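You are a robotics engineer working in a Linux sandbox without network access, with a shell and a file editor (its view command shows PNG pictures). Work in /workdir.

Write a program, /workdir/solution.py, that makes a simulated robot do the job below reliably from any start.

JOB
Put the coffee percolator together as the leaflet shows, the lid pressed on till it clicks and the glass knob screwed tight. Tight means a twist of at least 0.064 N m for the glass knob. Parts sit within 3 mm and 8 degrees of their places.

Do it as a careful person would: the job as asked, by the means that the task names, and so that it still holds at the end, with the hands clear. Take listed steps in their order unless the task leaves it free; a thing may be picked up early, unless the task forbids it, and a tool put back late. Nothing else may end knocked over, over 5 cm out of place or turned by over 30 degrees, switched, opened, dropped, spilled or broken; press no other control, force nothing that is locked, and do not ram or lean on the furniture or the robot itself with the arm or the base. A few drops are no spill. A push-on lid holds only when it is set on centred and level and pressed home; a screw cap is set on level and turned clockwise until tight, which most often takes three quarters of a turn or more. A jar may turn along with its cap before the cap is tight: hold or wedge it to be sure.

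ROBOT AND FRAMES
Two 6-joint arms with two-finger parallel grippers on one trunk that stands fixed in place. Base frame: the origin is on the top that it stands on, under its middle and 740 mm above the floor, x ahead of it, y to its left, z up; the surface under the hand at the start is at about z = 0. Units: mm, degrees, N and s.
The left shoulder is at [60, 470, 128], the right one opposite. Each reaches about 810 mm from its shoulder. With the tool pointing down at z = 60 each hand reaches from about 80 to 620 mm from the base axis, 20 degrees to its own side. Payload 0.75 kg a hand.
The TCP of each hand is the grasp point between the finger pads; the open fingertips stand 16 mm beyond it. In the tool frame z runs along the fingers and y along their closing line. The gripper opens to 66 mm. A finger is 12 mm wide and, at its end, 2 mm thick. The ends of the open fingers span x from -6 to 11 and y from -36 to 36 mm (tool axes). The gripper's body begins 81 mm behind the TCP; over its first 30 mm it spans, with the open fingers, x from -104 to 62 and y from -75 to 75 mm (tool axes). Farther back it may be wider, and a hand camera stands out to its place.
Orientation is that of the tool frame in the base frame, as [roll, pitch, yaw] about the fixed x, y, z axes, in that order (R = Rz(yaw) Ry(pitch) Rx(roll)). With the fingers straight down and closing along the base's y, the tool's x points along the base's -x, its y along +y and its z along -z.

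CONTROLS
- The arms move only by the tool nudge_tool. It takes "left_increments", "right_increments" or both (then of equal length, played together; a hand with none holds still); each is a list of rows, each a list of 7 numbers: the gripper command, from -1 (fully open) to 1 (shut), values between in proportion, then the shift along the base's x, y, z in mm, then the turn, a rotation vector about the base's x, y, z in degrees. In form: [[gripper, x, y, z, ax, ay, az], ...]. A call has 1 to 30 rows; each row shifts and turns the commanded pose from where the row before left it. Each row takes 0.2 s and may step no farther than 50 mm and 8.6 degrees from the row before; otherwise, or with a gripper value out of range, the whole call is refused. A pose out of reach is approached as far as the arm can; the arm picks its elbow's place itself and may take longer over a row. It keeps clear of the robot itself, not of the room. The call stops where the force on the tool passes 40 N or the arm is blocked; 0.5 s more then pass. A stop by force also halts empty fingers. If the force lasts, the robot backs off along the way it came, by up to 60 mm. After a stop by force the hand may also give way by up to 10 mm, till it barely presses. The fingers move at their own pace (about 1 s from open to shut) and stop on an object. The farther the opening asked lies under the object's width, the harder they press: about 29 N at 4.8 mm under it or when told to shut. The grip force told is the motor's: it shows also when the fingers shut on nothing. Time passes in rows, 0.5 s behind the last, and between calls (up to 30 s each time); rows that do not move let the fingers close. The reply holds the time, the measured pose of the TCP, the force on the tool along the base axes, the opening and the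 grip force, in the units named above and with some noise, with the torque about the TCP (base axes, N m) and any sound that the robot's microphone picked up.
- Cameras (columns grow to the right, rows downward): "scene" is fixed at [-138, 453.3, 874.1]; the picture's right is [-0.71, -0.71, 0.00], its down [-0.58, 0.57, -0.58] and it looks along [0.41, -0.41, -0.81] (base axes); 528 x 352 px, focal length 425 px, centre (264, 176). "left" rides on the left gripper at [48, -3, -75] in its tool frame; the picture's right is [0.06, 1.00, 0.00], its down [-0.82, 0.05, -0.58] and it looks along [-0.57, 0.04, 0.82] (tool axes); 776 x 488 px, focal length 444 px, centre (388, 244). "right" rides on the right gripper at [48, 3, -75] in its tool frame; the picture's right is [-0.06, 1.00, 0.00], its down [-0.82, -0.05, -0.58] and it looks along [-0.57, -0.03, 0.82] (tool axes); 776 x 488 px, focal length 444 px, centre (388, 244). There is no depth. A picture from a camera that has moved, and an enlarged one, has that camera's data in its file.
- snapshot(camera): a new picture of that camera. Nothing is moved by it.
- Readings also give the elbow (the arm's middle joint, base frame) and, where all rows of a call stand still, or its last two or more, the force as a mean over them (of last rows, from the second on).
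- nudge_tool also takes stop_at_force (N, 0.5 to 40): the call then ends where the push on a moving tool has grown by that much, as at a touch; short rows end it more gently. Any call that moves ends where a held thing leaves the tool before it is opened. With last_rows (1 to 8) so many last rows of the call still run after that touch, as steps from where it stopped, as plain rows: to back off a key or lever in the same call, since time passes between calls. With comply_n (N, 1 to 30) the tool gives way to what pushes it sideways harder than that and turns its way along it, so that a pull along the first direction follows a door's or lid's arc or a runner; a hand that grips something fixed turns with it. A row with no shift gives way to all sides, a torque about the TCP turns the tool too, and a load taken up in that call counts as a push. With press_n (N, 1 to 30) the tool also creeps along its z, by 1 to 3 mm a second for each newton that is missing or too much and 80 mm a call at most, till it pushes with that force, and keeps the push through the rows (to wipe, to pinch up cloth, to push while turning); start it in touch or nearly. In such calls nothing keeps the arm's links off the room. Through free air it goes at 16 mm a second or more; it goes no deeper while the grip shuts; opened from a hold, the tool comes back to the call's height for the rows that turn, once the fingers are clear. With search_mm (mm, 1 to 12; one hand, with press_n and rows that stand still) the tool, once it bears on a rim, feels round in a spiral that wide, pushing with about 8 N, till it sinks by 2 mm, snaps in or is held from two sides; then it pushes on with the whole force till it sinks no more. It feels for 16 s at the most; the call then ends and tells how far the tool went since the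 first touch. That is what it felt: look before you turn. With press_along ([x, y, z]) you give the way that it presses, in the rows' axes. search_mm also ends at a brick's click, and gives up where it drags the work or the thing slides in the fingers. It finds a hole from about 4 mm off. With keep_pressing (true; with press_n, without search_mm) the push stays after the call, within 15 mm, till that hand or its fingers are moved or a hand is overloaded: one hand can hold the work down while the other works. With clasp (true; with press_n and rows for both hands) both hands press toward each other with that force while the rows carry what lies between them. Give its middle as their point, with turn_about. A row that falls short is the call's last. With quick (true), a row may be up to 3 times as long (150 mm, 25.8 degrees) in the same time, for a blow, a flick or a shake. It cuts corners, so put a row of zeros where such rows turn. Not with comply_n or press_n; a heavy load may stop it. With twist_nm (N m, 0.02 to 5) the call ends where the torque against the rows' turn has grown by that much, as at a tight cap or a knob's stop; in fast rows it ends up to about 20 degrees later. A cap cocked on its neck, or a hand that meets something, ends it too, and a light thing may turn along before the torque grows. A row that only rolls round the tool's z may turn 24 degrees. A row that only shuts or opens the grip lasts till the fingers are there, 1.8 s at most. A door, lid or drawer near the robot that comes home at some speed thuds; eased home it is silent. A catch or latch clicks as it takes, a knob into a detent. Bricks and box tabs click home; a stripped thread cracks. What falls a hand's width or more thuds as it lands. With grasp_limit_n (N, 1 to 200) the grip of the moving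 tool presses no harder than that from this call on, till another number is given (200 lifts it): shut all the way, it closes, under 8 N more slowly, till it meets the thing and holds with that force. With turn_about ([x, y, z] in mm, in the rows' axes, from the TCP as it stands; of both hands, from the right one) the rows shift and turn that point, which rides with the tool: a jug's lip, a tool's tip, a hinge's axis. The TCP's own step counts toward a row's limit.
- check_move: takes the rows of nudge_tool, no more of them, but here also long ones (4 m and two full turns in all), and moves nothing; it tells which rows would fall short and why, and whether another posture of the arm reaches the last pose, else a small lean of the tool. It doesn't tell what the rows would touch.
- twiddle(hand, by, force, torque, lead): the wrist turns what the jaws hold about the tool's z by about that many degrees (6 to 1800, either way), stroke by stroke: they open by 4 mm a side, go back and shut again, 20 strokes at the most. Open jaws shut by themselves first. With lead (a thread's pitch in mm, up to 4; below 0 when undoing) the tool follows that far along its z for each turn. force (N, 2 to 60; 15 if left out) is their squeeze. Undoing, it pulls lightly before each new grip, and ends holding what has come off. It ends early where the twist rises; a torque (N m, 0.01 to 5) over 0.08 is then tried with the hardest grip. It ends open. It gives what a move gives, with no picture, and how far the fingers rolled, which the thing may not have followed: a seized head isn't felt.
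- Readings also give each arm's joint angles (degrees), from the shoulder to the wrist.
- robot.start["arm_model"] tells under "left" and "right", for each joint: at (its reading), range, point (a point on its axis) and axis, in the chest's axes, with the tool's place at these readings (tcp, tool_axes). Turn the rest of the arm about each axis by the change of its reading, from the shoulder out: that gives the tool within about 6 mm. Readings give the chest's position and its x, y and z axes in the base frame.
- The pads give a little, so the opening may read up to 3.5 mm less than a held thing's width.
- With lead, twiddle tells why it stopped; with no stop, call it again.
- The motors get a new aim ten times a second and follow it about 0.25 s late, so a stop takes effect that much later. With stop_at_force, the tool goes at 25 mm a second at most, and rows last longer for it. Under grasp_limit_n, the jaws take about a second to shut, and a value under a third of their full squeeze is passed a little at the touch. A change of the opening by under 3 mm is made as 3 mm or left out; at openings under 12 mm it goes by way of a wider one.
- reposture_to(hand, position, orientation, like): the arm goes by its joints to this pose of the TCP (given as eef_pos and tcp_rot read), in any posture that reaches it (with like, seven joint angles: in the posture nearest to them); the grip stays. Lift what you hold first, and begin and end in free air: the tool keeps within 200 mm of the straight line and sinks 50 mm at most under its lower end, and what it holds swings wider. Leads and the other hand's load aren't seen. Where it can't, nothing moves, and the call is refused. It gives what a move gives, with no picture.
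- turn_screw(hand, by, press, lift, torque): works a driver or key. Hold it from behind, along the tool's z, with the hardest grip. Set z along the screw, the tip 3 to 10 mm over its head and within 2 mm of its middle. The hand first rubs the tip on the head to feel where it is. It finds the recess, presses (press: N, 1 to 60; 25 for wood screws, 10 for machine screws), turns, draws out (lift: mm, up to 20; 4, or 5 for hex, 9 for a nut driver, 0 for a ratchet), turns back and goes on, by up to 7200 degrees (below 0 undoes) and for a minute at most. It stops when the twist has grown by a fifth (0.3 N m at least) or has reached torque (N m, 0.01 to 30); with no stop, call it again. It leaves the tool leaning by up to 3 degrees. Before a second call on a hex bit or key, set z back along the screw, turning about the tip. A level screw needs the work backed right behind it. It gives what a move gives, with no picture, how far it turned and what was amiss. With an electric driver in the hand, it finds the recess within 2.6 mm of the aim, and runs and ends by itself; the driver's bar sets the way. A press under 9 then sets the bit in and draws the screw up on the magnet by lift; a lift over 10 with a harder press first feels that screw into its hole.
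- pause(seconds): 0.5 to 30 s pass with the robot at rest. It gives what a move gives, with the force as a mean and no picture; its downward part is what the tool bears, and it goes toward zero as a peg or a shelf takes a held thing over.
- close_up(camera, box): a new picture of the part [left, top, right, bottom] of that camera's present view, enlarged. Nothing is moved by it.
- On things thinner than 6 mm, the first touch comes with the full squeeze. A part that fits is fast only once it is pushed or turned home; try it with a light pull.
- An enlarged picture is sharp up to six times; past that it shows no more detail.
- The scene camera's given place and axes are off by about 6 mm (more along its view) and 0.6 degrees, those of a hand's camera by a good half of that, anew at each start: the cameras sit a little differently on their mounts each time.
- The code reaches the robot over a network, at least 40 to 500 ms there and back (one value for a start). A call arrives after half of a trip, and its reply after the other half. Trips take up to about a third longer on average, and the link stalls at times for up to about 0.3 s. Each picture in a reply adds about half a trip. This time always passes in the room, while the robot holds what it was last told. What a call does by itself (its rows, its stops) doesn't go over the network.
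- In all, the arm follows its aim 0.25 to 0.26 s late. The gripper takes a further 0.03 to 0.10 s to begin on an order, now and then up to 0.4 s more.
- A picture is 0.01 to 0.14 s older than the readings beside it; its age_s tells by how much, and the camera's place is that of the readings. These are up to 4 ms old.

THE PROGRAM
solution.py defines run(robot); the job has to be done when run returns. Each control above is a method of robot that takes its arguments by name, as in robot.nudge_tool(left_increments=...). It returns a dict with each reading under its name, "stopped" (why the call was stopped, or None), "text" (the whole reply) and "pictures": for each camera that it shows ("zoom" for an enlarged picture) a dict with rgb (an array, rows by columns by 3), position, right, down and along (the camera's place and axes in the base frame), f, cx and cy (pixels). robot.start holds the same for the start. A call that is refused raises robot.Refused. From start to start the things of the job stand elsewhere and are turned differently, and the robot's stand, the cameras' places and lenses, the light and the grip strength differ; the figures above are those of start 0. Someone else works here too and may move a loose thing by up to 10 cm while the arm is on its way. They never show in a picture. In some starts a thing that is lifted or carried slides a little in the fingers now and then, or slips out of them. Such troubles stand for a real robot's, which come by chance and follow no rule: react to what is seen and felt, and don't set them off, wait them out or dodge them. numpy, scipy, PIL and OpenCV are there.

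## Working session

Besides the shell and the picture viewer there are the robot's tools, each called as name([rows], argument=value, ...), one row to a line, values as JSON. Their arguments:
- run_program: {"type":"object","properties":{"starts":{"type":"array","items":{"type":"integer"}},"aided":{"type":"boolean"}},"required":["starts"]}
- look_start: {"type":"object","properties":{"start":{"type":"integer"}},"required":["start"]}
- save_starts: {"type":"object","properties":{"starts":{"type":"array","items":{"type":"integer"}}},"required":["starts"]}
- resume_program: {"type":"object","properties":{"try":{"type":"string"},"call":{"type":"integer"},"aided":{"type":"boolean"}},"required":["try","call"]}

Start 0 reads:
clock: 0.0
left_eef_pos: [389.7, 336.2, 264.0]
left_tcp_rot: [179.5, -1.2, 179.9]
left_wrist_force: [-0.7, -0.5, 0.1]
left_torque: [0.02, 0.03, 0.01]
left_gripper_width: 65.9
left_grip_force: 0.0
left_joint angles: [22.1, 0.6, 0.0, 82.5, 0.0, 98.2, 22.0]
left_elbow: [118.1, 446.0, 427.0]
right_eef_pos: [282.0, -54.5, 262.8]
right_tcp_rot: [-178.9, -0.7, -179.4]
right_wrist_force: [0.5, 0.0, -0.1]
right_torque: [0.01, 0.01, -0.01]
right_gripper_width: 65.9
right_grip_force: 0.1
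right_joint angles: [61.9, 27.5, 0.0, 43.9, 0.1, 110.0, 61.2]
right_elbow: [150.1, -301.0, 366.9]
chest position: [-0.1, 0.1, 128.1]
chest axes: [[1.0, 0.0, 0.0], [0.0, 1.0, 0.0], [0.0, 0.0, 1.0]]
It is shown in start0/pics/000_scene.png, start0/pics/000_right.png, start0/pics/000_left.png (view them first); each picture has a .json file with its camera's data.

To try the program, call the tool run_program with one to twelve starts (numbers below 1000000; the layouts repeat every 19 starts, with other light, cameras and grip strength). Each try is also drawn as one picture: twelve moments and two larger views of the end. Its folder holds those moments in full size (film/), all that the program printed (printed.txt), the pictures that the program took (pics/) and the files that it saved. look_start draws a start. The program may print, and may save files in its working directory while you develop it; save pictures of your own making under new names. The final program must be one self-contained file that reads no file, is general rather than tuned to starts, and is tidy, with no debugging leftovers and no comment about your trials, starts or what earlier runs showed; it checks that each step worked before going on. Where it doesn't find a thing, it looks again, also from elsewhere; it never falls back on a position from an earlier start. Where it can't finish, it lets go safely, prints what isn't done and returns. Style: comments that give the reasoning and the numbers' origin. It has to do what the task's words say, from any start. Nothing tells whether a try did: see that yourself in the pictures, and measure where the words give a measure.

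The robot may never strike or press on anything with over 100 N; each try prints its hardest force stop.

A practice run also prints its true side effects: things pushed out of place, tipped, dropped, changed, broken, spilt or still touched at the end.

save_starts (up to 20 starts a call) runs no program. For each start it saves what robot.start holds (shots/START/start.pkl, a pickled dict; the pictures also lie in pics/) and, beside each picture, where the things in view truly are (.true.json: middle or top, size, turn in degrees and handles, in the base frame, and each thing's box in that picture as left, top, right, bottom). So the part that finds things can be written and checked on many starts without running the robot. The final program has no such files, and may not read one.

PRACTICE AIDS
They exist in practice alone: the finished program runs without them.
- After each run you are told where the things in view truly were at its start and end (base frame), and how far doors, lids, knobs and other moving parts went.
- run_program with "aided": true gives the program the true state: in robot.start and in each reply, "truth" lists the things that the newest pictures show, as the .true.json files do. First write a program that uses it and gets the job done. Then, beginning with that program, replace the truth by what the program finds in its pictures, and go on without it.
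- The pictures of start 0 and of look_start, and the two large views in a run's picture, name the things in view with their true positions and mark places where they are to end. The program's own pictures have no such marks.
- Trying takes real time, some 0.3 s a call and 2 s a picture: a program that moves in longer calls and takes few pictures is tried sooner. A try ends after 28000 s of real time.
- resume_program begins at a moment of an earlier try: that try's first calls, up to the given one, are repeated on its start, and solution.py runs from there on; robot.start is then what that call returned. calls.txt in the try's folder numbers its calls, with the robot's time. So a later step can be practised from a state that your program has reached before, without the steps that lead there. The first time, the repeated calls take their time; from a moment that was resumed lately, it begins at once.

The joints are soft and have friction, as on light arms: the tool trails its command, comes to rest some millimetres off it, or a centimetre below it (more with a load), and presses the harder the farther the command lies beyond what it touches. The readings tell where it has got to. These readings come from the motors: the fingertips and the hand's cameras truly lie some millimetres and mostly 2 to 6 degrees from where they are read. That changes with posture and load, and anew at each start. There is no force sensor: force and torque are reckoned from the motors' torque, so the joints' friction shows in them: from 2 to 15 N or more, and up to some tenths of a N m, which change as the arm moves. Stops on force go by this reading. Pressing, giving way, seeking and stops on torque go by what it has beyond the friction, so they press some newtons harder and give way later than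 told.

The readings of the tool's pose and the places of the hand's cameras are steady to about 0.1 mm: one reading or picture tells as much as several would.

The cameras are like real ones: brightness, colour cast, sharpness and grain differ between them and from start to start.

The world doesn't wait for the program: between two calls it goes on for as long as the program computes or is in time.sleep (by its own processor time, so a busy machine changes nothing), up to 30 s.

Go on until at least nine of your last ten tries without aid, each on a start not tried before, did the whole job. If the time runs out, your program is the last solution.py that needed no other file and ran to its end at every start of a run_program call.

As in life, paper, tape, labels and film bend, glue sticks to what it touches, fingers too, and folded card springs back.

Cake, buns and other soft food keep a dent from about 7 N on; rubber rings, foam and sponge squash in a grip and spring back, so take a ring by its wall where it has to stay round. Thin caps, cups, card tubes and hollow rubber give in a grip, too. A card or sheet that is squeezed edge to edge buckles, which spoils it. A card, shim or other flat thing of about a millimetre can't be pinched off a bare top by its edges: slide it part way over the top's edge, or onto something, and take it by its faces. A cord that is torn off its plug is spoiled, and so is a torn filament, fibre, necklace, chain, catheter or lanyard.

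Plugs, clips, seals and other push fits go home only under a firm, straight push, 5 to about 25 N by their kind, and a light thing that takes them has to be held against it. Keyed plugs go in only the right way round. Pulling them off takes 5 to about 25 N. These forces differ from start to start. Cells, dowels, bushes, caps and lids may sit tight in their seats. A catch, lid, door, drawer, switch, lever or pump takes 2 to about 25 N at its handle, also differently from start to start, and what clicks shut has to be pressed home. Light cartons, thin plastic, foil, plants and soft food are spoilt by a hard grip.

```bash
cd /workdir; ls -laR . | head -50; cat start0/pics/*.json; nproc; python3 -c "import cv2, scipy, numpy; print(cv2.__version__, scipy.__version__, numpy.__version__)"
```

```text
.:
total 16
drwxr-xr-x  4 agent agent 4096 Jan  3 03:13 .
drwxr-xr-x 22 root  root  4096 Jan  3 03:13 ..
drwxr-xr-x  2 agent agent 4096 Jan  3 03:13 pics
drwxr-xr-x  3 agent agent 4096 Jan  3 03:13 start0

./pics:
total 8
drwxr-xr-x 2 agent agent 4096 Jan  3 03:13 .
drwxr-xr-x 4 agent agent 4096 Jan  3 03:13 ..

./start0:
total 12
drwxr-xr-x 3 agent agent 4096 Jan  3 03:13 .
drwxr-xr-x 4 agent agent 4096 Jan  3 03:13 ..
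drwxr-xr-x 2 agent agent 4096 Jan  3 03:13 pics

./start0/pics:
total 1192
drwxr-xr-x 2 agent agent   4096 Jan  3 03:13 .
drwxr-xr-x 3 agent agent   4096 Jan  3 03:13 ..
-rw-r--r-- 1 agent agent    195 Jan  1  1970 000_left.json
-rw-r--r-- 1 agent agent 446344 Jan  1  1970 000_left.png
-rw-r--r-- 1 agent agent    196 Jan  1  1970 000_right.json
-rw-r--r-- 1 agent agent 430597 Jan  1  1970 000_right.png
-rw-r--r-- 1 agent agent    197 Jan  1  1970 000_scene.json
-rw-r--r-- 1 agent agent 315477 Jan  1  1970 000_scene.png
{"position": [343.3, 332.5, 340.1], "right": [-0.0593, 0.9981, 0.0111], "down": [0.8287, 0.0431, 0.5582], "along": [0.5566, 0.0424, -0.8297], "f": 443.8, "cx": 388.0, "cy": 244.0, "age_s": 0.037}{"position": [235.3, -51.0, 337.9], "right": [0.0473, 0.9987, -0.0195], "down": [0.824, -0.0281, 0.5658], "along": [0.5646, -0.0429, -0.8243], "f": 443.8, "cx": 388.0, "cy": 244.0, "age_s": 0.038}{"position": [-138.0, 453.3, 874.1], "right": [-0.7055, -0.7087, 0.0], "down": [-0.5751, 0.5725, -0.5843], "along": [0.4141, -0.4122, -0.8115], "f": 425.0, "cx": 264.0, "cy": 176.0, "age_s": 0.089}2
4.12.0 1.16.1 2.3.5
```

View /workdir/start0/pics/000_scene.png

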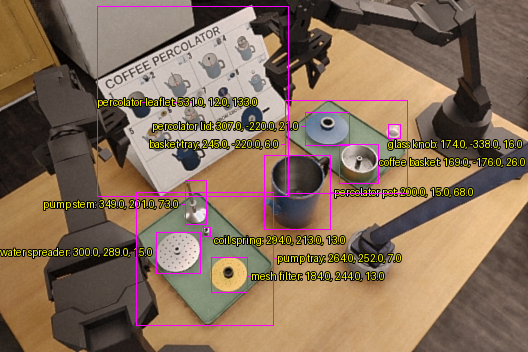

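View /workdir/start0/pics/000_right.png

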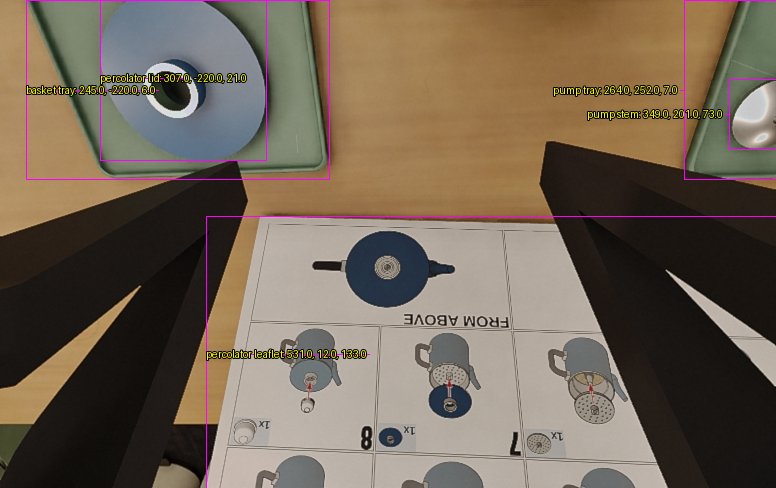

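View /workdir/start0/pics/000_left.png

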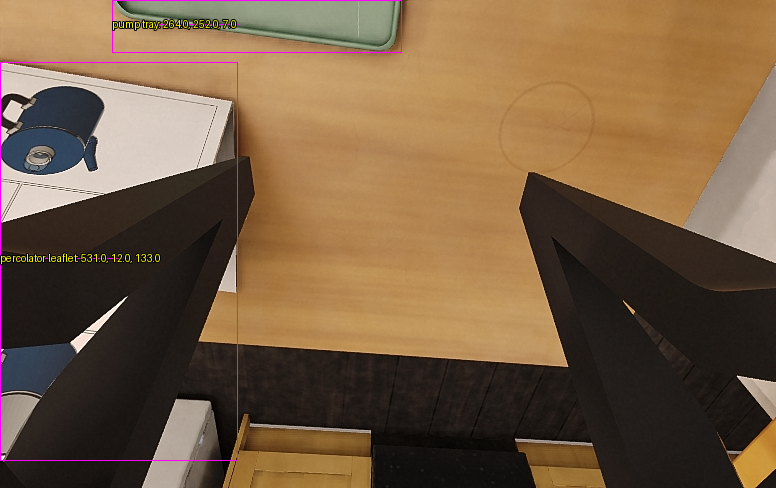

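save_starts(starts=[0,1,2,3,4,5,6,7,8,9,10,11,12,13,14,15,16,17,18,19])

```text
shots/0: start.pkl, pics/000_scene.true.json, pics/000_right.true.json, pics/000_left.true.json
shots/1: start.pkl, pics/000_scene.true.json, pics/000_right.true.json, pics/000_left.true.json
shots/2: start.pkl, pics/000_scene.true.json, pics/000_right.true.json, pics/000_left.true.json
shots/3: start.pkl, pics/000_scene.true.json, pics/000_right.true.json, pics/000_left.true.json
shots/4: start.pkl, pics/000_scene.true.json, pics/000_right.true.json, pics/000_left.true.json
shots/5: start.pkl, pics/000_scene.true.json, pics/000_right.true.json, pics/000_left.true.json
shots/6: start.pkl, pics/000_scene.true.json, pics/000_right.true.json, pics/000_left.true.json
shots/7: start.pkl, pics/000_scene.true.json, pics/000_right.true.json, pics/000_left.true.json
shots/8: start.pkl, pics/000_scene.true.json, pics/000_right.true.json, pics/000_left.true.json
shots/9: start.pkl, pics/000_scene.true.json, pics/000_right.true.json, pics/000_left.true.json
shots/10: start.pkl, pics/000_scene.true.json, pics/000_right.true.json, pics/000_left.true.json
shots/11: start.pkl, pics/000_scene.true.json, pics/000_right.true.json, pics/000_left.true.json
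shots/12: start.pkl, pics/000_scene.true.json, pics/000_right.true.json, pics/000_left.true.json
shots/13: start.pkl, pics/000_scene.true.json, pics/000_right.true.json, pics/000_left.true.json
shots/14: start.pkl, pics/000_scene.true.json, pics/000_right.true.json, pics/000_left.true.json
shots/15: start.pkl, pics/000_scene.true.json, pics/000_right.true.json, pics/000_left.true.json
shots/16: start.pkl, pics/000_scene.true.json, pics/000_right.true.json, pics/000_left.true.json
shots/17: start.pkl, pics/000_scene.true.json, pics/000_right.true.json, pics/000_left.true.json
shots/18: start.pkl, pics/000_scene.true.json, pics/000_right.true.json, pics/000_left.true.json
shots/19: start.pkl, pics/000_scene.true.json, pics/000_right.true.json, pics/000_left.true.json
```

```bash
cd /workdir; ls -R shots/0; cat shots/0/pics/000_scene.true.json; echo; python3 -c "
import pickle
s=pickle.load(open('shots/0/start.pkl','rb'))
for k,v in s.items():
    if k=='pictures':
        for c,p in v.items(): print(c,{a:(b if a!='rgb' else b.shape) for a,b in p.items()})
    else: print(k,':',v)
"
```

```text
shots/0:
pics
start.pkl

shots/0/pics:
000_left.json
000_left.png
000_left.true.json
000_right.json
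000_right.png
000_right.true.json
000_scene.json
000_scene.png
000_scene.true.json
{"time_s": 0.0, "things": [{"name": "percolator pot", "centre": [200.0, 15.0, 68.0], "size": [201.0, 112.0, 135.0], "yaw": -92.0, "tilt": 0, "foot_top_z": [0.0, 135.0], "box": [264, 155, 330, 229]}, {"name": "pump stem", "centre": [349.0, 201.0, 73.0], "size": [50.0, 50.0, 135.0], "yaw": -91.0, "tilt": 0, "foot_top_z": [5.0, 140.0], "box": [185, 180, 206, 224]}, {"name": "coil spring", "centre": [294.0, 213.0, 13.0], "size": [15.0, 15.0, 16.0], "yaw": 109.0, "tilt": 0, "foot_top_z": [5.0, 21.0], "box": [203, 227, 210, 236]}, {"name": "coffee basket", "centre": [169.0, -176.0, 26.0], "size": [88.0, 88.0, 42.0], "yaw": -34.0, "tilt": 0, "foot_top_z": [5.0, 47.0], "box": [339, 144, 378, 183]}, {"name": "mesh filter", "centre": [184.0, 244.0, 13.0], "size": [77.0, 77.0, 16.0], "yaw": -84.0, "tilt": 0, "foot_top_z": [5.0, 21.0], "box": [211, 257, 247, 292]}, {"name": "water spreader", "centre": [300.0, 289.0, 15.0], "size": [94.0, 94.0, 19.0], "yaw": -91.0, "tilt": 0, "foot_top_z": [5.0, 24.0], "box": [156, 232, 200, 273]}, {"name": "percolator lid", "centre": [307.0, -220.0, 21.0], "size": [116.0, 116.0, 32.0], "yaw": -90.0, "tilt": 0, "foot_top_z": [5.0, 37.0], "box": [305, 112, 349, 145]}, {"name": "glass knob", "centre": [174.0, -338.0, 16.0], "size": [36.0, 36.0, 32.0], "yaw": -144.0, "tilt": 0, "foot_top_z": [0.0, 32.0], "box": [388, 124, 400, 138]}, {"name": "pump tray", "centre": [264.0, 252.0, 7.0], "size": [190.0, 270.0, 14.0], "yaw": -91.0, "tilt": 0, "foot_top_z": [0.0, 14.0], "box": [136, 192, 273, 325]}, {"name": "basket tray", "centre": [245.0, -220.0, 6.0], "size": [190.0, 270.0, 11.0], "yaw": -90.0, "tilt": 0, "foot_top_z": [0.0, 11.0], "box": [285, 100, 407, 193]}, {"name": "percolator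 leaflet", "centre": [531.0, 12.0, 133.0], "size": [420.0, 193.0, 265.0], "yaw": -94.0, "tilt": 0, "foot_top_z": [0.0, 265.0], "box": [97, 6, 288, 196]}]}
stopped : None
text : clock: 0.0
left_eef_pos: [389.7, 336.2, 264.0]
left_tcp_rot: [179.5, -1.2, 179.9]
left_wrist_force: [-0.7, -0.5, 0.1]
left_torque: [0.02, 0.03, 0.01]
left_gripper_width: 65.9
left_grip_force: 0.0
left_joint angles: [22.1, 0.6, 0.0, 82.5, 0.0, 98.2, 22.0]
left_elbow: [118.1, 446.0, 427.0]
right_eef_pos: [282.0, -54.5, 262.8]
right_tcp_rot: [-178.9, -0.7, -179.4]
right_wrist_force: [0.5, 0.0, -0.1]
right_torque: [0.01, 0.01, -0.01]
right_gripper_width: 65.9
right_grip_force: 0.1
right_joint angles: [61.9, 27.5, 0.0, 43.9, 0.1, 110.0, 61.2]
right_elbow: [150.1, -301.0, 366.9]
chest position: [-0.1, 0.1, 128.1]
chest axes: [[1.0, 0.0, 0.0], [0.0, 1.0, 0.0], [0.0, 0.0, 1.0]]
clock : 0.0
left_eef_pos : [389.7, 336.2, 264.0]
left_tcp_rot : [179.5, -1.2, 179.9]
left_wrist_force : [-0.7, -0.5, 0.1]
left_torque : [0.02, 0.03, 0.01]
left_gripper_width : 65.9
left_grip_force : 0.0
left_joint angles : [22.1, 0.6, 0.0, 82.5, 0.0, 98.2, 22.0]
left_elbow : [118.1, 446.0, 427.0]
right_eef_pos : [282.0, -54.5, 262.8]
right_tcp_rot : [-178.9, -0.7, -179.4]
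right_wrist_force : [0.5, 0.0, -0.1]
right_torque : [0.01, 0.01, -0.01]
right_gripper_width : 65.9
right_grip_force : 0.1
right_joint angles : [61.9, 27.5, 0.0, 43.9, 0.1, 110.0, 61.2]
right_elbow : [150.1, -301.0, 366.9]
chest position : [-0.1, 0.1, 128.1]
chest axes : [[1.0, 0.0, 0.0], [0.0, 1.0, 0.0], [0.0, 0.0, 1.0]]
scene {'position': array([-138. ,  453.3,  874.1]), 'right': array([-0.7055, -0.7087,  0.    ]), 'down': array([-0.5751,  0.5725, -0.5843]), 'along': array([ 0.4141, -0.4122, -0.8115]), 'f': 425.0, 'cx': 264.0, 'cy': 176.0, 'age_s': 0.089, 'rgb': (352, 528, 3)}
right {'position': array([235.3, -51. , 337.9]), 'right': array([ 0.0473,  0.9987, -0.0195]), 'down': array([ 0.824 , -0.0281,  0.5658]), 'along': array([ 0.5646, -0.0429, -0.8243]), 'f': 443.8, 'cx': 388.0, 'cy': 244.0, 'age_s': 0.038, 'rgb': (488, 776, 3)}
left {'position': array([343.3, 332.5, 340.1]), 'right': array([-0.0593,  0.9981,  0.0111]), 'down': array([0.8287, 0.0431, 0.5582]), 'along': array([ 0.5566,  0.0424, -0.8297]), 'f': 443.8, 'cx': 388.0, 'cy': 244.0, 'age_s': 0.037, 'rgb': (488, 776, 3)}
arm_model : {'left': {'at': [22.13, 0.58, 0.01, 82.48, -0.04, 98.25, 22.0], 'range': [[-175.0, 175.0], [-104.0, 70.0], [0.0, 0.0], [2.0, 178.0], [-175.0, 175.0], [-105.0, 126.0], [-175.0, 175.0]], 'point': [[60.0, 470.0, -48.0], [60.0, 470.0, 0.0], [60.0, 470.0, 0.0], [118.0, 446.4, 299.4], [301.9, 371.7, 323.6], [393.8, 334.3, 335.7], [391.7, 335.2, 230.9]], 'axis': [[0.0, 0.0, -1.0], [0.3766, 0.9264, 0.0], [0.0, 0.0, 0.0], [0.3766, 0.9264, 0.0], [-0.9196, 0.3739, -0.1208], [0.3766, 0.9264, 0.0007], [0.0209, -0.0092, 0.9997]], 'slides': [False, False, False, False, False, False, False], 'tcp': [389.7, 336.1, 136.0], 'tool_axes': [[-0.9998, 0.0012, 0.0201], [0.0014, 1.0, 0.0092], [-0.0201, 0.0092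, -0.9998]]}, 'right': {'at': [61.86, 27.48, 0.0, 43.89, 0.08, 109.95, 61.21], 'range': [[-175.0, 175.0], [-104.0, 70.0], [0.0, 0.0], [2.0, 178.0], [-175.0, 175.0], [-105.0, 126.0], [-175.0, 175.0]], 'point': [[60.0, -470.0, -48.0], [60.0, -470.0, 0.0], [60.0, -470.0, 0.0], [150.2, -301.3, 238.7], [239.6, -134.2, 302.6], [284.3, -50.7, 334.5], [283.0, -52.7, 229.8]], 'axis': [[0.0, 0.0, 1.0], [-0.8818, 0.4716, 0.0], [0.0, 0.0, 0.0], [-0.8818, 0.4716, 0.0], [0.4469, 0.8356, 0.3194], [-0.882, 0.4712, 0.0013], [-0.0121, -0.0198, -0.9997]], 'slides': [False, False, False, False, False, False, False], 'tcp': [282.0, -54.6, 134.8], 'tool_axes': [[-0.9999, -0.011, 0.0115], [-0.0112, 0.9997, -0.0197], [-0.0113, -0.0198, -0.9997]]}}
```

```bash
cd /workdir; mkdir -p w; python3 -c "
import pickle, numpy as np, cv2
ims=[]
for i in range(20):
    s=pickle.load(open(f'shots/{i}/start.pkl','rb'))
    im=s['pictures']['scene']['rgb'].copy()
    cv2.putText(im,str(i),(5,25),0,0.9,(255,0,0),2)
    ims.append(im); print(i,im.shape,s['pictures']['scene']['position'],s['pictures']['scene']['f'])
for n,r in enumerate([range(0,9),range(9,18)]):
    r=list(r)
    M=np.vstack([np.hstack([ims[r[3*a+b]] for b in range(3)]) for a in range(3)])
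    cv2.imwrite(f'w/m{n}.png',M[...,::-1])
"
```

```text
0 (352, 528, 3) [-138.   453.3  874.1] 425.0
1 (352, 528, 3) [-1014.3  2156.5  1310.7] 483.6
2 (352, 528, 3) [-280.7  436.8  725.5] 474.0
3 (352, 528, 3) [-249.  -484.6  843.2] 409.2
4 (352, 528, 3) [-128.9  481.9  849.5] 416.3
5 (352, 528, 3) [-275.3  523.   694. ] 448.2
6 (352, 528, 3) [ -670.9 -1223.5   851.9] 483.6
7 (352, 528, 3) [-220.5  877.3 1488.2] 483.6
8 (352, 528, 3) [-20.6 395.1 925.2] 421.6
9 (352, 528, 3) [ -321.1 -1199.6  1158.2] 483.6
10 (352, 528, 3) [-412.8 -788.6 1510.5] 483.6
11 (352, 528, 3) [-278.4  319.3  881.6] 428.5
12 (352, 528, 3) [-254.2  567.1  761.5] 440.9
13 (352, 528, 3) [-164.4  506.4  801.4] 476.5
14 (352, 528, 3) [-354.9  487.7  710. ] 456.3
15 (352, 528, 3) [-285.5 -841.6 1023.6] 483.6
16 (352, 528, 3) [-434.4  452.1  633.5] 482.6
17 (352, 528, 3) [-288.4  634.6  625.5] 443.3
18 (352, 528, 3) [-440.1  876.7 1400.9] 483.6
19 (352, 528, 3) [   9.4  -39.7 1065.9] 483.6
```

View /workdir/w/m0.png

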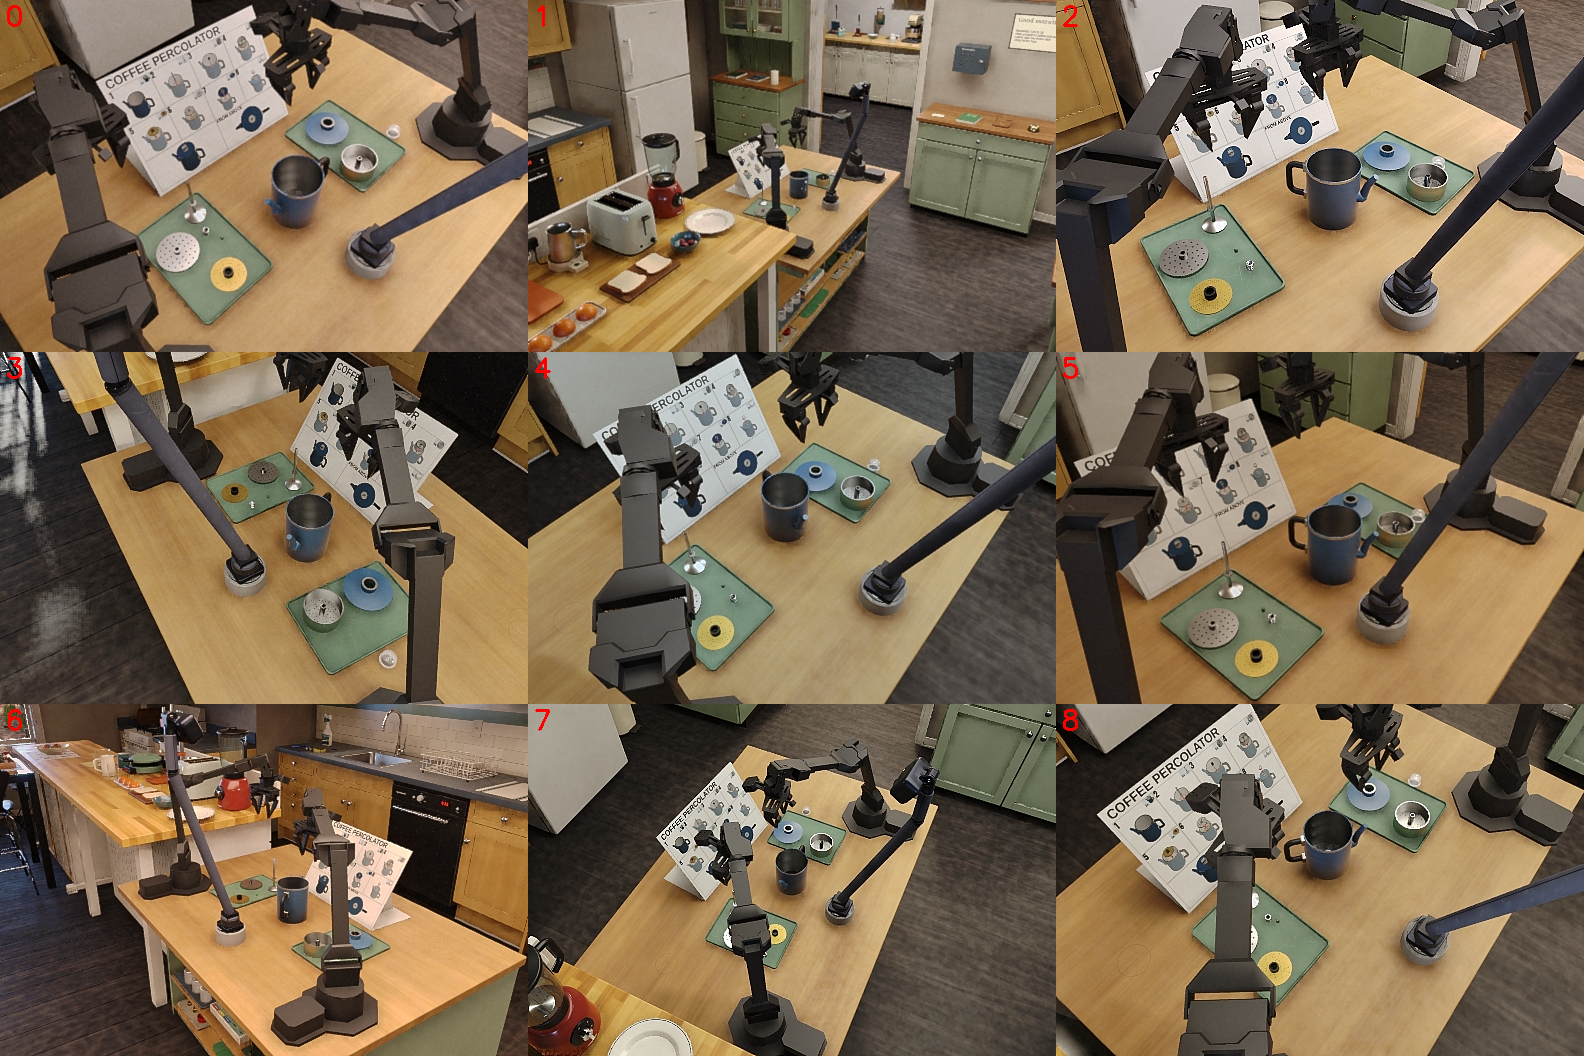

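View /workdir/w/m1.png

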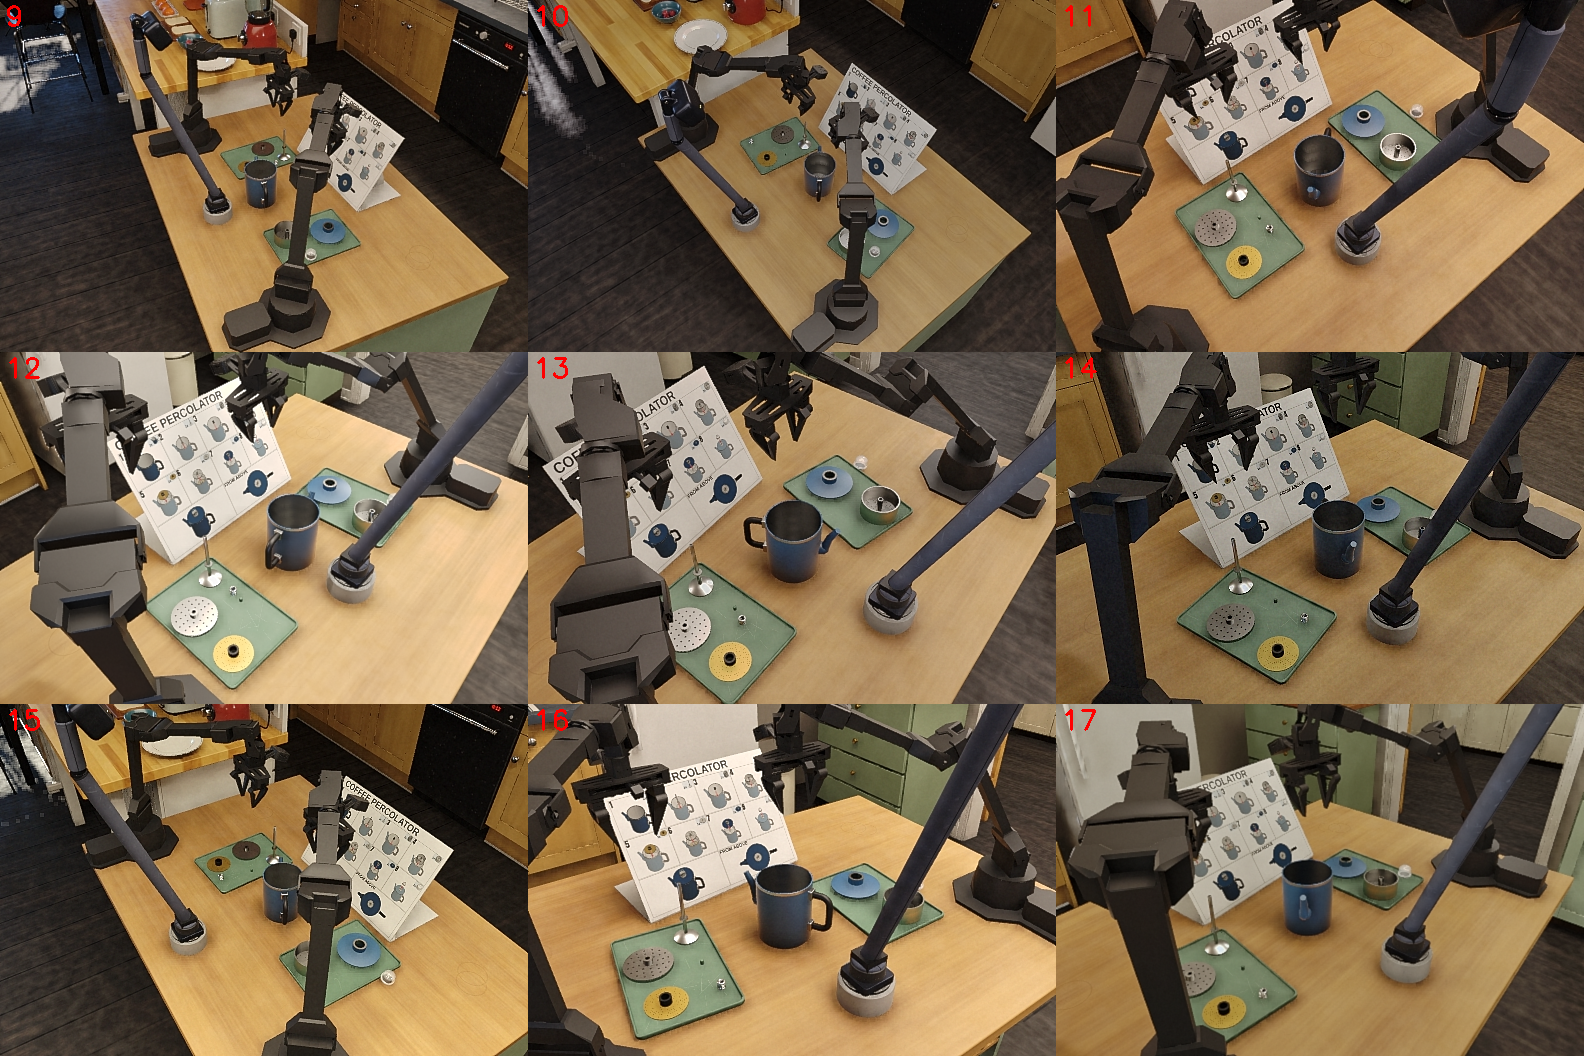

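```bash
cd /workdir; python3 -c "
import json,pickle
for i in range(20):
    T={}
    for c in ['scene','left','right']:
        for t in json.load(open(f'shots/{i}/pics/000_{c}.true.json'))['things']: T[t['name']]=t
    s=pickle.load(open(f'shots/{i}/start.pkl','rb'))
    print('==',i,s['left_eef_pos'],s['right_eef_pos'],s['arm_model']['left']['point'][1],s['chest position'],s['left_gripper_width'])
    for n in sorted(T):
        t=T[n]; print('  ',n[:18].ljust(18),[int(x) for x in t['centre']],[int(x) for x in t['size']],int(t['yaw']),t['tilt'] or '')
" > w/truth.txt; head -130 w/truth.txt
```

```text
== 0 [389.7, 336.2, 264.0] [282.0, -54.5, 262.8] [60.0, 470.0, 0.0] [-0.1, 0.1, 128.1] 65.9
   basket tray        [245, -220, 6] [190, 270, 11] -90 
   coffee basket      [169, -176, 26] [88, 88, 42] -34 
   coil spring        [294, 213, 13] [15, 15, 16] 109 
   glass knob         [174, -338, 16] [36, 36, 32] -144 
   mesh filter        [184, 244, 13] [77, 77, 16] -84 
   percolator leaflet [531, 12, 133] [420, 193, 265] -94 
   percolator lid     [307, -220, 21] [116, 116, 32] -90 
   percolator pot     [200, 15, 68] [201, 112, 135] -92 
   pump stem          [349, 201, 73] [50, 50, 135] -91 
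   pump tray          [264, 252, 7] [190, 270, 14] -91 
   water spreader     [300, 289, 15] [94, 94, 19] -91 
== 1 [309.4, 172.5, 264.6] [271.7, -95.0, 290.3] [60.0, 470.0, 0.0] [-0.1, 0.1, 128.0] 65.9
   basket tray        [245, -270, 6] [190, 270, 11] -90 
   coffee basket      [172, -238, 26] [88, 88, 42] -90 
   percolator leaflet [523, -54, 133] [420, 193, 265] -92 
   percolator lid     [319, -235, 21] [116, 116, 32] 47 
   percolator pot     [229, -33, 68] [201, 112, 135] -33 
   pump stem          [339, 175, 73] [50, 50, 135] -85 
   pump tray          [250, 217, 7] [190, 270, 14] -85 
   water spreader     [281, 258, 15] [94, 94, 19] -85 
== 2 [322.6, 143.8, 264.7] [336.7, -101.7, 263.8] [60.0, 470.0, 0.0] [-0.2, -0.1, 127.9] 66.1
   basket tray        [264, -287, 6] [190, 270, 11] -82 
   coffee basket      [187, -266, 26] [88, 88, 42] -82 
   coil spring        [250, 171, 13] [15, 15, 16] -47 
   glass knob         [220, -345, 21] [36, 36, 32] -148 
   mesh filter        [240, 262, 13] [77, 77, 16] -95 
   percolator leaflet [577, -54, 133] [420, 193, 265] -87 
   percolator lid     [325, -278, 21] [116, 116, 32] -82 
   percolator pot     [274, -51, 68] [201, 112, 135] 32 
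   pump stem          [393, 167, 73] [50, 50, 135] -95 
   pump tray          [312, 224, 7] [190, 270, 14] -95 
   water spreader     [350, 259, 15] [94, 94, 19] -95 
== 3 [275.5, 223.2, 310.0] [284.3, -35.1, 263.2] [60.0, 470.0, 0.0] [0.2, -0.2, 128.1] 65.9
   basket tray        [169, -212, 6] [190, 270, 11] -94 
   coffee basket      [98, -175, 26] [88, 88, 42] -94 
   coil spring        [132, 195, 13] [15, 15, 16] 25 
   glass knob         [154, -333, 16] [36, 36, 32] 143 
   mesh filter        [115, 267, 13] [77, 77, 16] 171 
   percolator leaflet [465, 143, 133] [420, 193, 265] -87 
   percolator lid     [228, -180, 21] [116, 116, 32] -80 
   percolator pot     [189, 12, 68] [201, 112, 135] 23 
   pump stem          [278, 207, 73] [50, 50, 135] -90 
   pump tray          [193, 257, 7] [190, 270, 14] -90 
   water spreader     [228, 295, 15] [94, 94, 19] -90 
== 4 [340.1, 243.7, 265.2] [276.5, -79.9, 285.8] [60.0, 470.0, 0.0] [-0.1, 0.1, 128.0] 66.0
   basket tray        [294, -224, 6] [190, 270, 11] -88 
   coffee basket      [206, -208, 26] [88, 88, 42] 98 
   coil spring        [248, 219, 13] [15, 15, 16] 0 
   glass knob         [233, -336, 18] [36, 36, 32] 25 12
   mesh filter        [224, 299, 13] [77, 77, 16] -92 
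   percolator leaflet [572, 0, 133] [420, 193, 265] -92 
   percolator lid     [337, -198, 21] [116, 116, 32] 103 
   percolator pot     [302, -22, 68] [201, 112, 135] -19 
   pump stem          [381, 212, 73] [50, 50, 135] -92 
   pump tray          [297, 265, 7] [190, 270, 14] -92 
   water spreader     [334, 302, 15] [94, 94, 19] -92 
== 5 [322.0, 146.4, 264.0] [323.0, -140.8, 264.5] [60.0, 470.0, 0.0] [0.0, -0.0, 128.0] 66.1
   basket tray        [201, -271, 6] [190, 270, 11] -92 
   coffee basket      [129, -236, 26] [88, 88, 42] -92 
   coil spring        [161, 141, 13] [15, 15, 16] 87 
   glass knob         [120, -327, 21] [36, 36, 32] -75 
   mesh filter        [121, 219, 13] [77, 77, 16] -88 
   percolator leaflet [475, 57, 133] [420, 193, 265] -93 
   percolator lid     [277, -253, 21] [116, 116, 32] -72 
   percolator pot     [178, -54, 68] [201, 112, 135] 21 
   pump stem          [283, 142, 73] [50, 50, 135] -88 
   pump tray          [197, 189, 7] [190, 270, 14] -88 
   water spreader     [231, 229, 15] [94, 94, 19] -88 
== 6 [316.3, 275.3, 317.7] [278.3, -69.7, 263.2] [60.0, 470.0, 0.0] [-0.1, -0.2, 127.9] 66.0
   basket tray        [263, -253, 6] [190, 270, 11] -88 
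   coffee basket      [188, -223, 26] [88, 88, 42] -88 
   mesh filter        [170, 226, 13] [77, 77, 16] 119 
   percolator leaflet [529, -23, 133] [420, 193, 265] -93 
   percolator lid     [325, -250, 21] [116, 116, 32] -88 
   percolator pot     [256, 5, 68] [201, 112, 135] -148 
   pump stem          [331, 225, 73] [50, 50, 135] -87 
   pump tray          [243, 270, 7] [190, 270, 14] -87 
   water spreader     [276, 310, 15] [94, 94, 19] -87 
== 7 [310.5, 169.1, 263.5] [275.1, -84.7, 291.6] [60.0, 470.0, 0.0] [0.2, -0.1, 128.1] 66.1
   basket tray        [245, -270, 6] [190, 270, 11] -90 
   coffee basket      [172, -238, 26] [88, 88, 42] -90 
   glass knob         [302, -388, 16] [36, 36, 32] -109 
   mesh filter        [167, 174, 13] [77, 77, 16] -18 
   percolator leaflet [530, -60, 133] [420, 193, 265] -95 
   percolator lid     [320, -254, 21] [116, 116, 32] 2 
   percolator pot     [208, -52, 68] [201, 112, 135] -91 
   pump stem          [330, 152, 73] [50, 50, 135] -89 
   pump tray          [244, 200, 7] [190, 270, 14] -89 
   water spreader     [278, 238, 15] [94, 94, 19] -89 
== 8 [311.9, 167.3, 265.0] [262.6, -119.6, 291.4] [60.0, 470.0, 0.0] [0.1, -0.1, 128.0] 66.1
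   basket tray        [276, -281, 6] [190, 270, 11] -86 
   coffee basket      [197, -264, 26] [88, 88, 42] -169 
   coil spring        [317, 167, 13] [15, 15, 16] -150 
   glass knob         [261, -393, 18] [36, 36, 32] 7 12
   mesh filter        [231, 248, 13] [77, 77, 16] -93 
   percolator leaflet [568, 57, 133] [420, 193, 265] -91 
   percolator lid     [338, -277, 21] [116, 116, 32] -86 
   percolator pot     [308, -41, 68] [201, 112, 135] 50 
   pump stem          [387, 159, 73] [50, 50, 135] -93 
   pump tray          [304, 212, 7] [190, 270, 14] -93 
   water spreader     [341, 249, 15] [94, 94, 19] -93 
== 9 [307.5, 175.0, 264.0] [336.4, -103.2, 262.8] [60.0, 470.0, 0.0] [-0.0, -0.0, 128.0] 65.9
   basket tray        [243, -233, 6] [190, 270, 11] -88 
   coffee basket      [169, -204, 26] [88, 88, 42] -88 
   coil spring        [300, 182, 13] [15, 15, 16] -19 
   glass knob         [204, -306, 21] [36, 36, 32] -61 
   mesh filter        [192, 209, 13] [77, 77, 16] 90 
   percolator leaflet [530, 35, 133] [420, 193, 265] -86 
   percolator lid     [305, -231, 21] [116, 116, 32] -88 
   percolator pot     [170, 14, 68] [201, 112, 135] -102 
   pump stem          [348, 209, 73] [50, 50, 135] -86 
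   pump tray          [260, 253, 7] [190, 270, 14] -86 
   water spreader     [292, 293, 15] [94, 94, 19] -86 
== 10 [327.9, 132.4, 264.2] [330.3, -123.1, 264.0] [60.0, 470.0, 0.0] [0.1, -0.1, 128.0] 65.9
   basket tray        [309, -323, 6] [190, 270, 11] -81 
   coffee basket      [232, -303, 26] [88, 88, 42] -81 
   glass knob         [271, -378, 21] [36, 36, 32] 30 
   mesh filter        [219, 174, 13] [77, 77, 16] -35 
   percolator leaflet [579, -33, 133] [420, 193, 265] -89 
   percolator lid     [370, -314, 21] [116, 116, 32] -81 
   percolator pot     [295, -48, 68] [201, 112, 135] -130 
   pump stem          [379, 138, 73] [50, 50, 135] -97 
   pump tray          [301, 198, 7] [190, 270, 14] -97 
   water spreader     [340, 232, 15] [94, 94, 19] -97 
== 11 [330.5, 124.6, 263.7] [327.8, -129.1, 264.2] [60.0, 470.0, 0.0] [-0.2, -0.0, 128.1] 65.9
   basket tray        [195, -270, 6] [190, 270, 11] -90 
   coffee basket      [122, -238, 26] [88, 88, 42] -90 
   coil spring        [148, 134, 13] [15, 15, 16] 119 
   glass knob         [196, -387, 16] [36, 36, 32] 126 
```

```bash
cd /workdir; python3 -c "
import json,pickle,numpy as np
A={}
for i in range(20):
    T={}
    for c in ['scene','left','right']:
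        for t in json.load(open(f'shots/{i}/pics/000_{c}.true.json'))['things']: T[t['name']]=t
    for n,t in T.items(): A.setdefault(n,{})[i]=t
for n in A:
    print(n, set(tuple(t['size']) for t in A[n].values()))
    print('   ',' '.join('%d:(%d,%d,%d|%d%s)'%(i,*t['centre'],t['yaw'],' t%d'%t['tilt'] if t['tilt'] else '') for i,t in A[n].items()))
"
cat > solution.py <<'E'
import numpy as np, pickle
def run(robot):
    r=robot.close_up(camera='scene', box=[95,0,295,200])
    r=robot.close_up(camera='scene', box=[100,50,200,150])
    r=robot.close_up(camera='scene', box=[180,10,280,110])
    r=robot.close_up(camera='scene', box=[135,170,275,325])
    r=robot.close_up(camera='scene', box=[170,170,240,240])
    r=robot.close_up(camera='scene', box=[290,95,410,195])
    r=robot.close_up(camera='scene', box=[255,145,345,235])
    print(r['text'])
    print({k:(v if k!='rgb' else v.shape) for k,v in r['pictures']['zoom'].items()})
    r=robot.nudge_tool(right_increments=[[-1,-10,0,10,0,-5,0]]*5)
    print(r['text']); print(r.keys(), r['pictures'].keys())
    r=robot.snapshot(camera='right')
    print(r['text']); print(r.keys(), r['pictures'].keys())
E
```

```text
percolator pot {(201.0, 112.0, 135.0)}
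    0:(200,15,68|-92) 1:(229,-33,68|-33) 2:(274,-51,68|32) 3:(189,12,68|23) 4:(302,-22,68|-19) 5:(178,-54,68|21) 6:(256,5,68|-148) 7:(208,-52,68|-91) 8:(308,-41,68|50) 9:(170,14,68|-102) 10:(295,-48,68|-130) 11:(176,-34,68|-51) 12:(153,17,68|98) 13:(230,22,68|26) 14:(210,-47,68|-23) 15:(281,-35,68|-119) 16:(227,14,68|-151) 17:(255,7,68|-55) 18:(266,-58,68|-20) 19:(200,15,68|-92)
pump stem {(50.0, 50.0, 135.0)}
    0:(349,201,73|-91) 1:(339,175,73|-85) 2:(393,167,73|-95) 3:(278,207,73|-90) 4:(381,212,73|-92) 5:(283,142,73|-88) 6:(331,225,73|-87) 7:(330,152,73|-89) 8:(387,159,73|-93) 9:(348,209,73|-86) 10:(379,138,73|-97) 11:(280,140,73|-90) 12:(238,189,73|-92) 13:(330,190,73|-90) 14:(283,167,73|-74) 15:(381,167,73|-87) 16:(326,198,73|-98) 17:(333,214,73|-98) 18:(387,179,73|-96) 19:(349,201,73|-91)
coil spring {(15.0, 15.0, 16.0)}
    0:(294,213,13|109) 2:(250,171,13|-47) 3:(132,195,13|25) 4:(248,219,13|0) 5:(161,141,13|87) 8:(317,167,13|-150) 9:(300,182,13|-19) 11:(148,134,13|119) 12:(174,183,13|-12) 13:(208,198,13|-76) 14:(119,125,13|-75) 16:(158,203,13|-102) 17:(159,247,13|-35) 19:(294,213,13|109)
coffee basket {(88.0, 88.0, 42.0)}
    0:(169,-176,26|-34) 1:(172,-238,26|-90) 2:(187,-266,26|-82) 3:(98,-175,26|-94) 4:(206,-208,26|98) 5:(129,-236,26|-92) 6:(188,-223,26|-88) 7:(172,-238,26|-90) 8:(197,-264,26|-169) 9:(169,-204,26|-88) 10:(232,-303,26|-81) 11:(122,-238,26|-90) 12:(67,-193,26|-87) 13:(160,-223,26|93) 14:(122,-238,26|-90) 15:(238,-237,26|-91) 16:(141,-232,26|32) 17:(189,-199,26|-90) 18:(198,-263,26|19) 19:(169,-176,26|-34)
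mesh filter {(77.0, 77.0, 16.0)}
    0:(184,244,13|-84) 2:(240,262,13|-95) 3:(115,267,13|171) 4:(224,299,13|-92) 5:(121,219,13|-88) 6:(170,226,13|119) 7:(167,174,13|-18) 8:(231,248,13|-93) 9:(192,209,13|90) 10:(219,174,13|-35) 11:(120,222,13|-90) 12:(75,286,13|-126) 13:(170,272,13|-90) 14:(92,212,13|14) 15:(218,241,13|-87) 16:(178,301,13|-98) 17:(187,318,13|-98) 18:(236,254,13|69) 19:(184,244,13|-84)
water spreader {(94.0, 94.0, 19.0)}
    0:(300,289,15|-91) 1:(281,258,15|-85) 2:(350,259,15|-95) 3:(228,295,15|-90) 4:(334,302,15|-92) 5:(231,229,15|-88) 6:(276,310,15|-87) 7:(278,238,15|-89) 8:(341,249,15|-93) 9:(292,293,15|-86) 10:(340,232,15|-97) 11:(230,228,15|-90) 12:(191,278,15|-92) 13:(280,278,15|-90) 14:(211,238,15|-74) 15:(327,253,15|-87) 16:(288,292,15|-98) 17:(296,308,15|-98) 18:(347,272,15|-96) 19:(300,289,15|-91)
percolator lid {(116.0, 116.0, 32.0)}
    0:(307,-220,21|-90) 1:(319,-235,21|47) 2:(325,-278,21|-82) 3:(228,-180,21|-80) 4:(337,-198,21|103) 5:(277,-253,21|-72) 6:(325,-250,21|-88) 7:(320,-254,21|2) 8:(338,-277,21|-86) 9:(305,-231,21|-88) 10:(370,-314,21|-81) 11:(261,-249,21|-177) 12:(212,-226,21|-70) 13:(306,-226,21|-103) 14:(274,-252,21|-10) 15:(372,-271,21|-91) 16:(276,-214,21|-91) 17:(324,-233,21|-90) 18:(353,-265,21|73) 19:(307,-220,21|-90)
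glass knob {(36.0, 36.0, 32.0)}
    0:(174,-338,16|-144) 2:(220,-345,21|-148) 3:(154,-333,16|143) 4:(233,-336,18|25 t12) 5:(120,-327,21|-75) 7:(302,-388,16|-109) 8:(261,-393,18|7 t12) 9:(204,-306,21|-61) 10:(271,-378,21|30) 11:(196,-387,16|126) 13:(283,-335,18|-166 t11) 15:(378,-382,18|-156 t12) 17:(179,-306,21|-162) 18:(329,-381,18|-171 t11) 19:(174,-338,16|-144)
pump tray {(190.0, 270.0, 14.0)}
    0:(264,252,7|-91) 1:(250,217,7|-85) 2:(312,224,7|-95) 3:(193,257,7|-90) 4:(297,265,7|-92) 5:(197,189,7|-88) 6:(243,270,7|-87) 7:(244,200,7|-89) 8:(304,212,7|-93) 9:(260,253,7|-86) 10:(301,198,7|-97) 11:(195,190,7|-90) 12:(155,242,7|-92) 13:(245,240,7|-90) 14:(188,192,7|-74) 15:(294,213,7|-87) 16:(248,259,7|-98) 17:(256,276,7|-98) 18:(308,238,7|-96) 19:(264,252,7|-91)
basket tray {(190.0, 270.0, 11.0)}
    0:(245,-220,6|-90) 1:(245,-270,6|-90) 2:(264,-287,6|-82) 3:(169,-212,6|-94) 4:(294,-224,6|-88) 5:(201,-271,6|-92) 6:(263,-253,6|-88) 7:(245,-270,6|-90) 8:(276,-281,6|-86) 9:(243,-233,6|-88) 10:(309,-323,6|-81) 11:(195,-270,6|-90) 12:(142,-221,6|-87) 13:(245,-213,6|-103) 14:(195,-270,6|-90) 15:(310,-270,6|-91) 16:(214,-213,6|-91) 17:(262,-232,6|-90) 18:(278,-267,6|-93) 19:(245,-220,6|-90)
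percolator leaflet {(420.0, 193.0, 265.0)}
    0:(531,12,133|-94) 1:(523,-54,133|-92) 2:(577,-54,133|-87) 3:(465,143,133|-87) 4:(572,0,133|-92) 5:(475,57,133|-93) 6:(529,-23,133|-93) 7:(530,-60,133|-95) 8:(568,57,133|-91) 9:(530,35,133|-86) 10:(579,-33,133|-89) 11:(457,-16,133|-88) 12:(424,3,133|-91) 13:(531,76,133|-86) 14:(466,-40,133|-87) 15:(562,-78,133|-89) 16:(535,42,133|-84) 17:(529,-25,133|-86) 18:(578,-59,133|-91) 19:(531,12,133|-94)
```

run_program(starts=[0], aided=true)

```text
start 0: the program ran to its end; ended at 3 s after 9 calls; force stops 0; side effects: none; picture: runs/002_start0/film.png
truly, at the start (base frame, mm): percolator pot middle [200.0, 15.0, 68.0], turned -92.0 degrees; pump stem middle [349.0, 201.0, 73.0], turned -91.0 degrees; coil spring middle [294.0, 213.0, 13.0], turned 109.0 degrees; coffee basket middle [169.0, -176.0, 26.0], turned -34.0 degrees; mesh filter middle [184.0, 244.0, 13.0], turned -84.0 degrees; water spreader middle [300.0, 289.0, 15.0], turned -91.0 degrees; percolator lid middle [307.0, -220.0, 21.0], turned -90.0 degrees; glass knob middle [174.0, -338.0, 16.0], turned -144.0 degrees; pump tray middle [264.0, 252.0, 7.0], turned -91.0 degrees; basket tray middle [245.0, -220.0, 6.0], turned -90.0 degrees; percolator leaflet middle [531.0, 12.0, 133.0], turned -94.0 degrees
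truly, at the end (base frame, mm): percolator pot middle [200.0, 15.0, 68.0], turned -92.0 degrees; pump stem middle [349.0, 201.0, 73.0], turned -91.0 degrees; coil spring middle [294.0, 213.0, 13.0], turned 109.0 degrees; coffee basket middle [169.0, -176.0, 26.0], turned -34.0 degrees; mesh filter middle [184.0, 244.0, 13.0], turned -84.0 degrees; water spreader middle [300.0, 289.0, 15.0], turned -91.0 degrees; percolator lid middle [307.0, -220.0, 21.0], turned -90.0 degrees; glass knob middle [174.0, -338.0, 16.0], turned -144.0 degrees; pump tray middle [264.0, 252.0, 7.0], turned -91.0 degrees; basket tray middle [245.0, -220.0, 6.0], turned -90.0 degrees; percolator leaflet middle [531.0, 12.0, 133.0], turned -94.0 degrees
3.91 times; it has an f, cx and cy of its own
{'position': array([-138. ,  453.3,  874.1]), 'right': array([-0.7055, -0.7087,  0.    ]), 'down': array([-0.5751,  0.5725, -0.5843]), 'along': array([ 0.4141, -0.4122, -0.8115]), 'f': 1662.1, 'cx': 123.2, 'cy': 121.2, 'age_s': 0.088, 'rgb': (352, 528, 3)}
clock: 3.2
left_eef_pos: [389.7, 336.3, 264.0]
left_tcp_rot: [179.5, -1.2, 179.9]
left_wrist_force: [-0.1, -0.6, -1.1]
left_torque: [-0.04, -0.03, -0.03]
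left_gripper_width: 65.9
left_grip_force: 0.1
left_joint angles: [22.1, 0.6, 0.0, 82.5, 0.0, 98.3, 22.0]
left_elbow: [118.1, 446.0, 427.0]
right_eef_pos: [231.0, -49.9, 309.0]
right_tcp_rot: [-178.0, 24.0, -178.4]
right_wrist_force: [0.8, 6.0, 2.5]
right_torque: [-0.05, 0.07, 0.08]
right_gripper_width: 65.9
right_grip_force: 0.1
right_joint angles: [78.1, 18.2, 0.0, 53.0, -24.5, 103.7, 69.8]
right_elbow: [91.1, -323.2, 395.0]
right joints allow a turn about the tool's z of: [100.0, -240.0]
chest position: [-0.1, 0.1, 128.1]
chest axes: [[1.0, 0.0, 0.0], [0.0, 1.0, 0.0], [0.0, 0.0, 1.0]]
dict_keys(['stopped', 'text', 'clock', 'left_eef_pos', 'left_tcp_rot', 'left_wrist_force', 'left_torque', 'left_gripper_width', 'left_grip_force', 'left_joint angles', 'left_elbow', 'right_eef_pos', 'right_tcp_rot', 'right_wrist_force', 'right_torque', 'right_gripper_width', 'right_grip_force', 'right_joint angles', 'right_elbow', "right joints allow a turn about the tool's z of", 'chest position', 'chest axes', 'truth', 'pictures']) dict_keys([])
taken
dict_keys(['stopped', 'text', 'taken', 'truth', 'pictures']) dict_keys(['right'])
```

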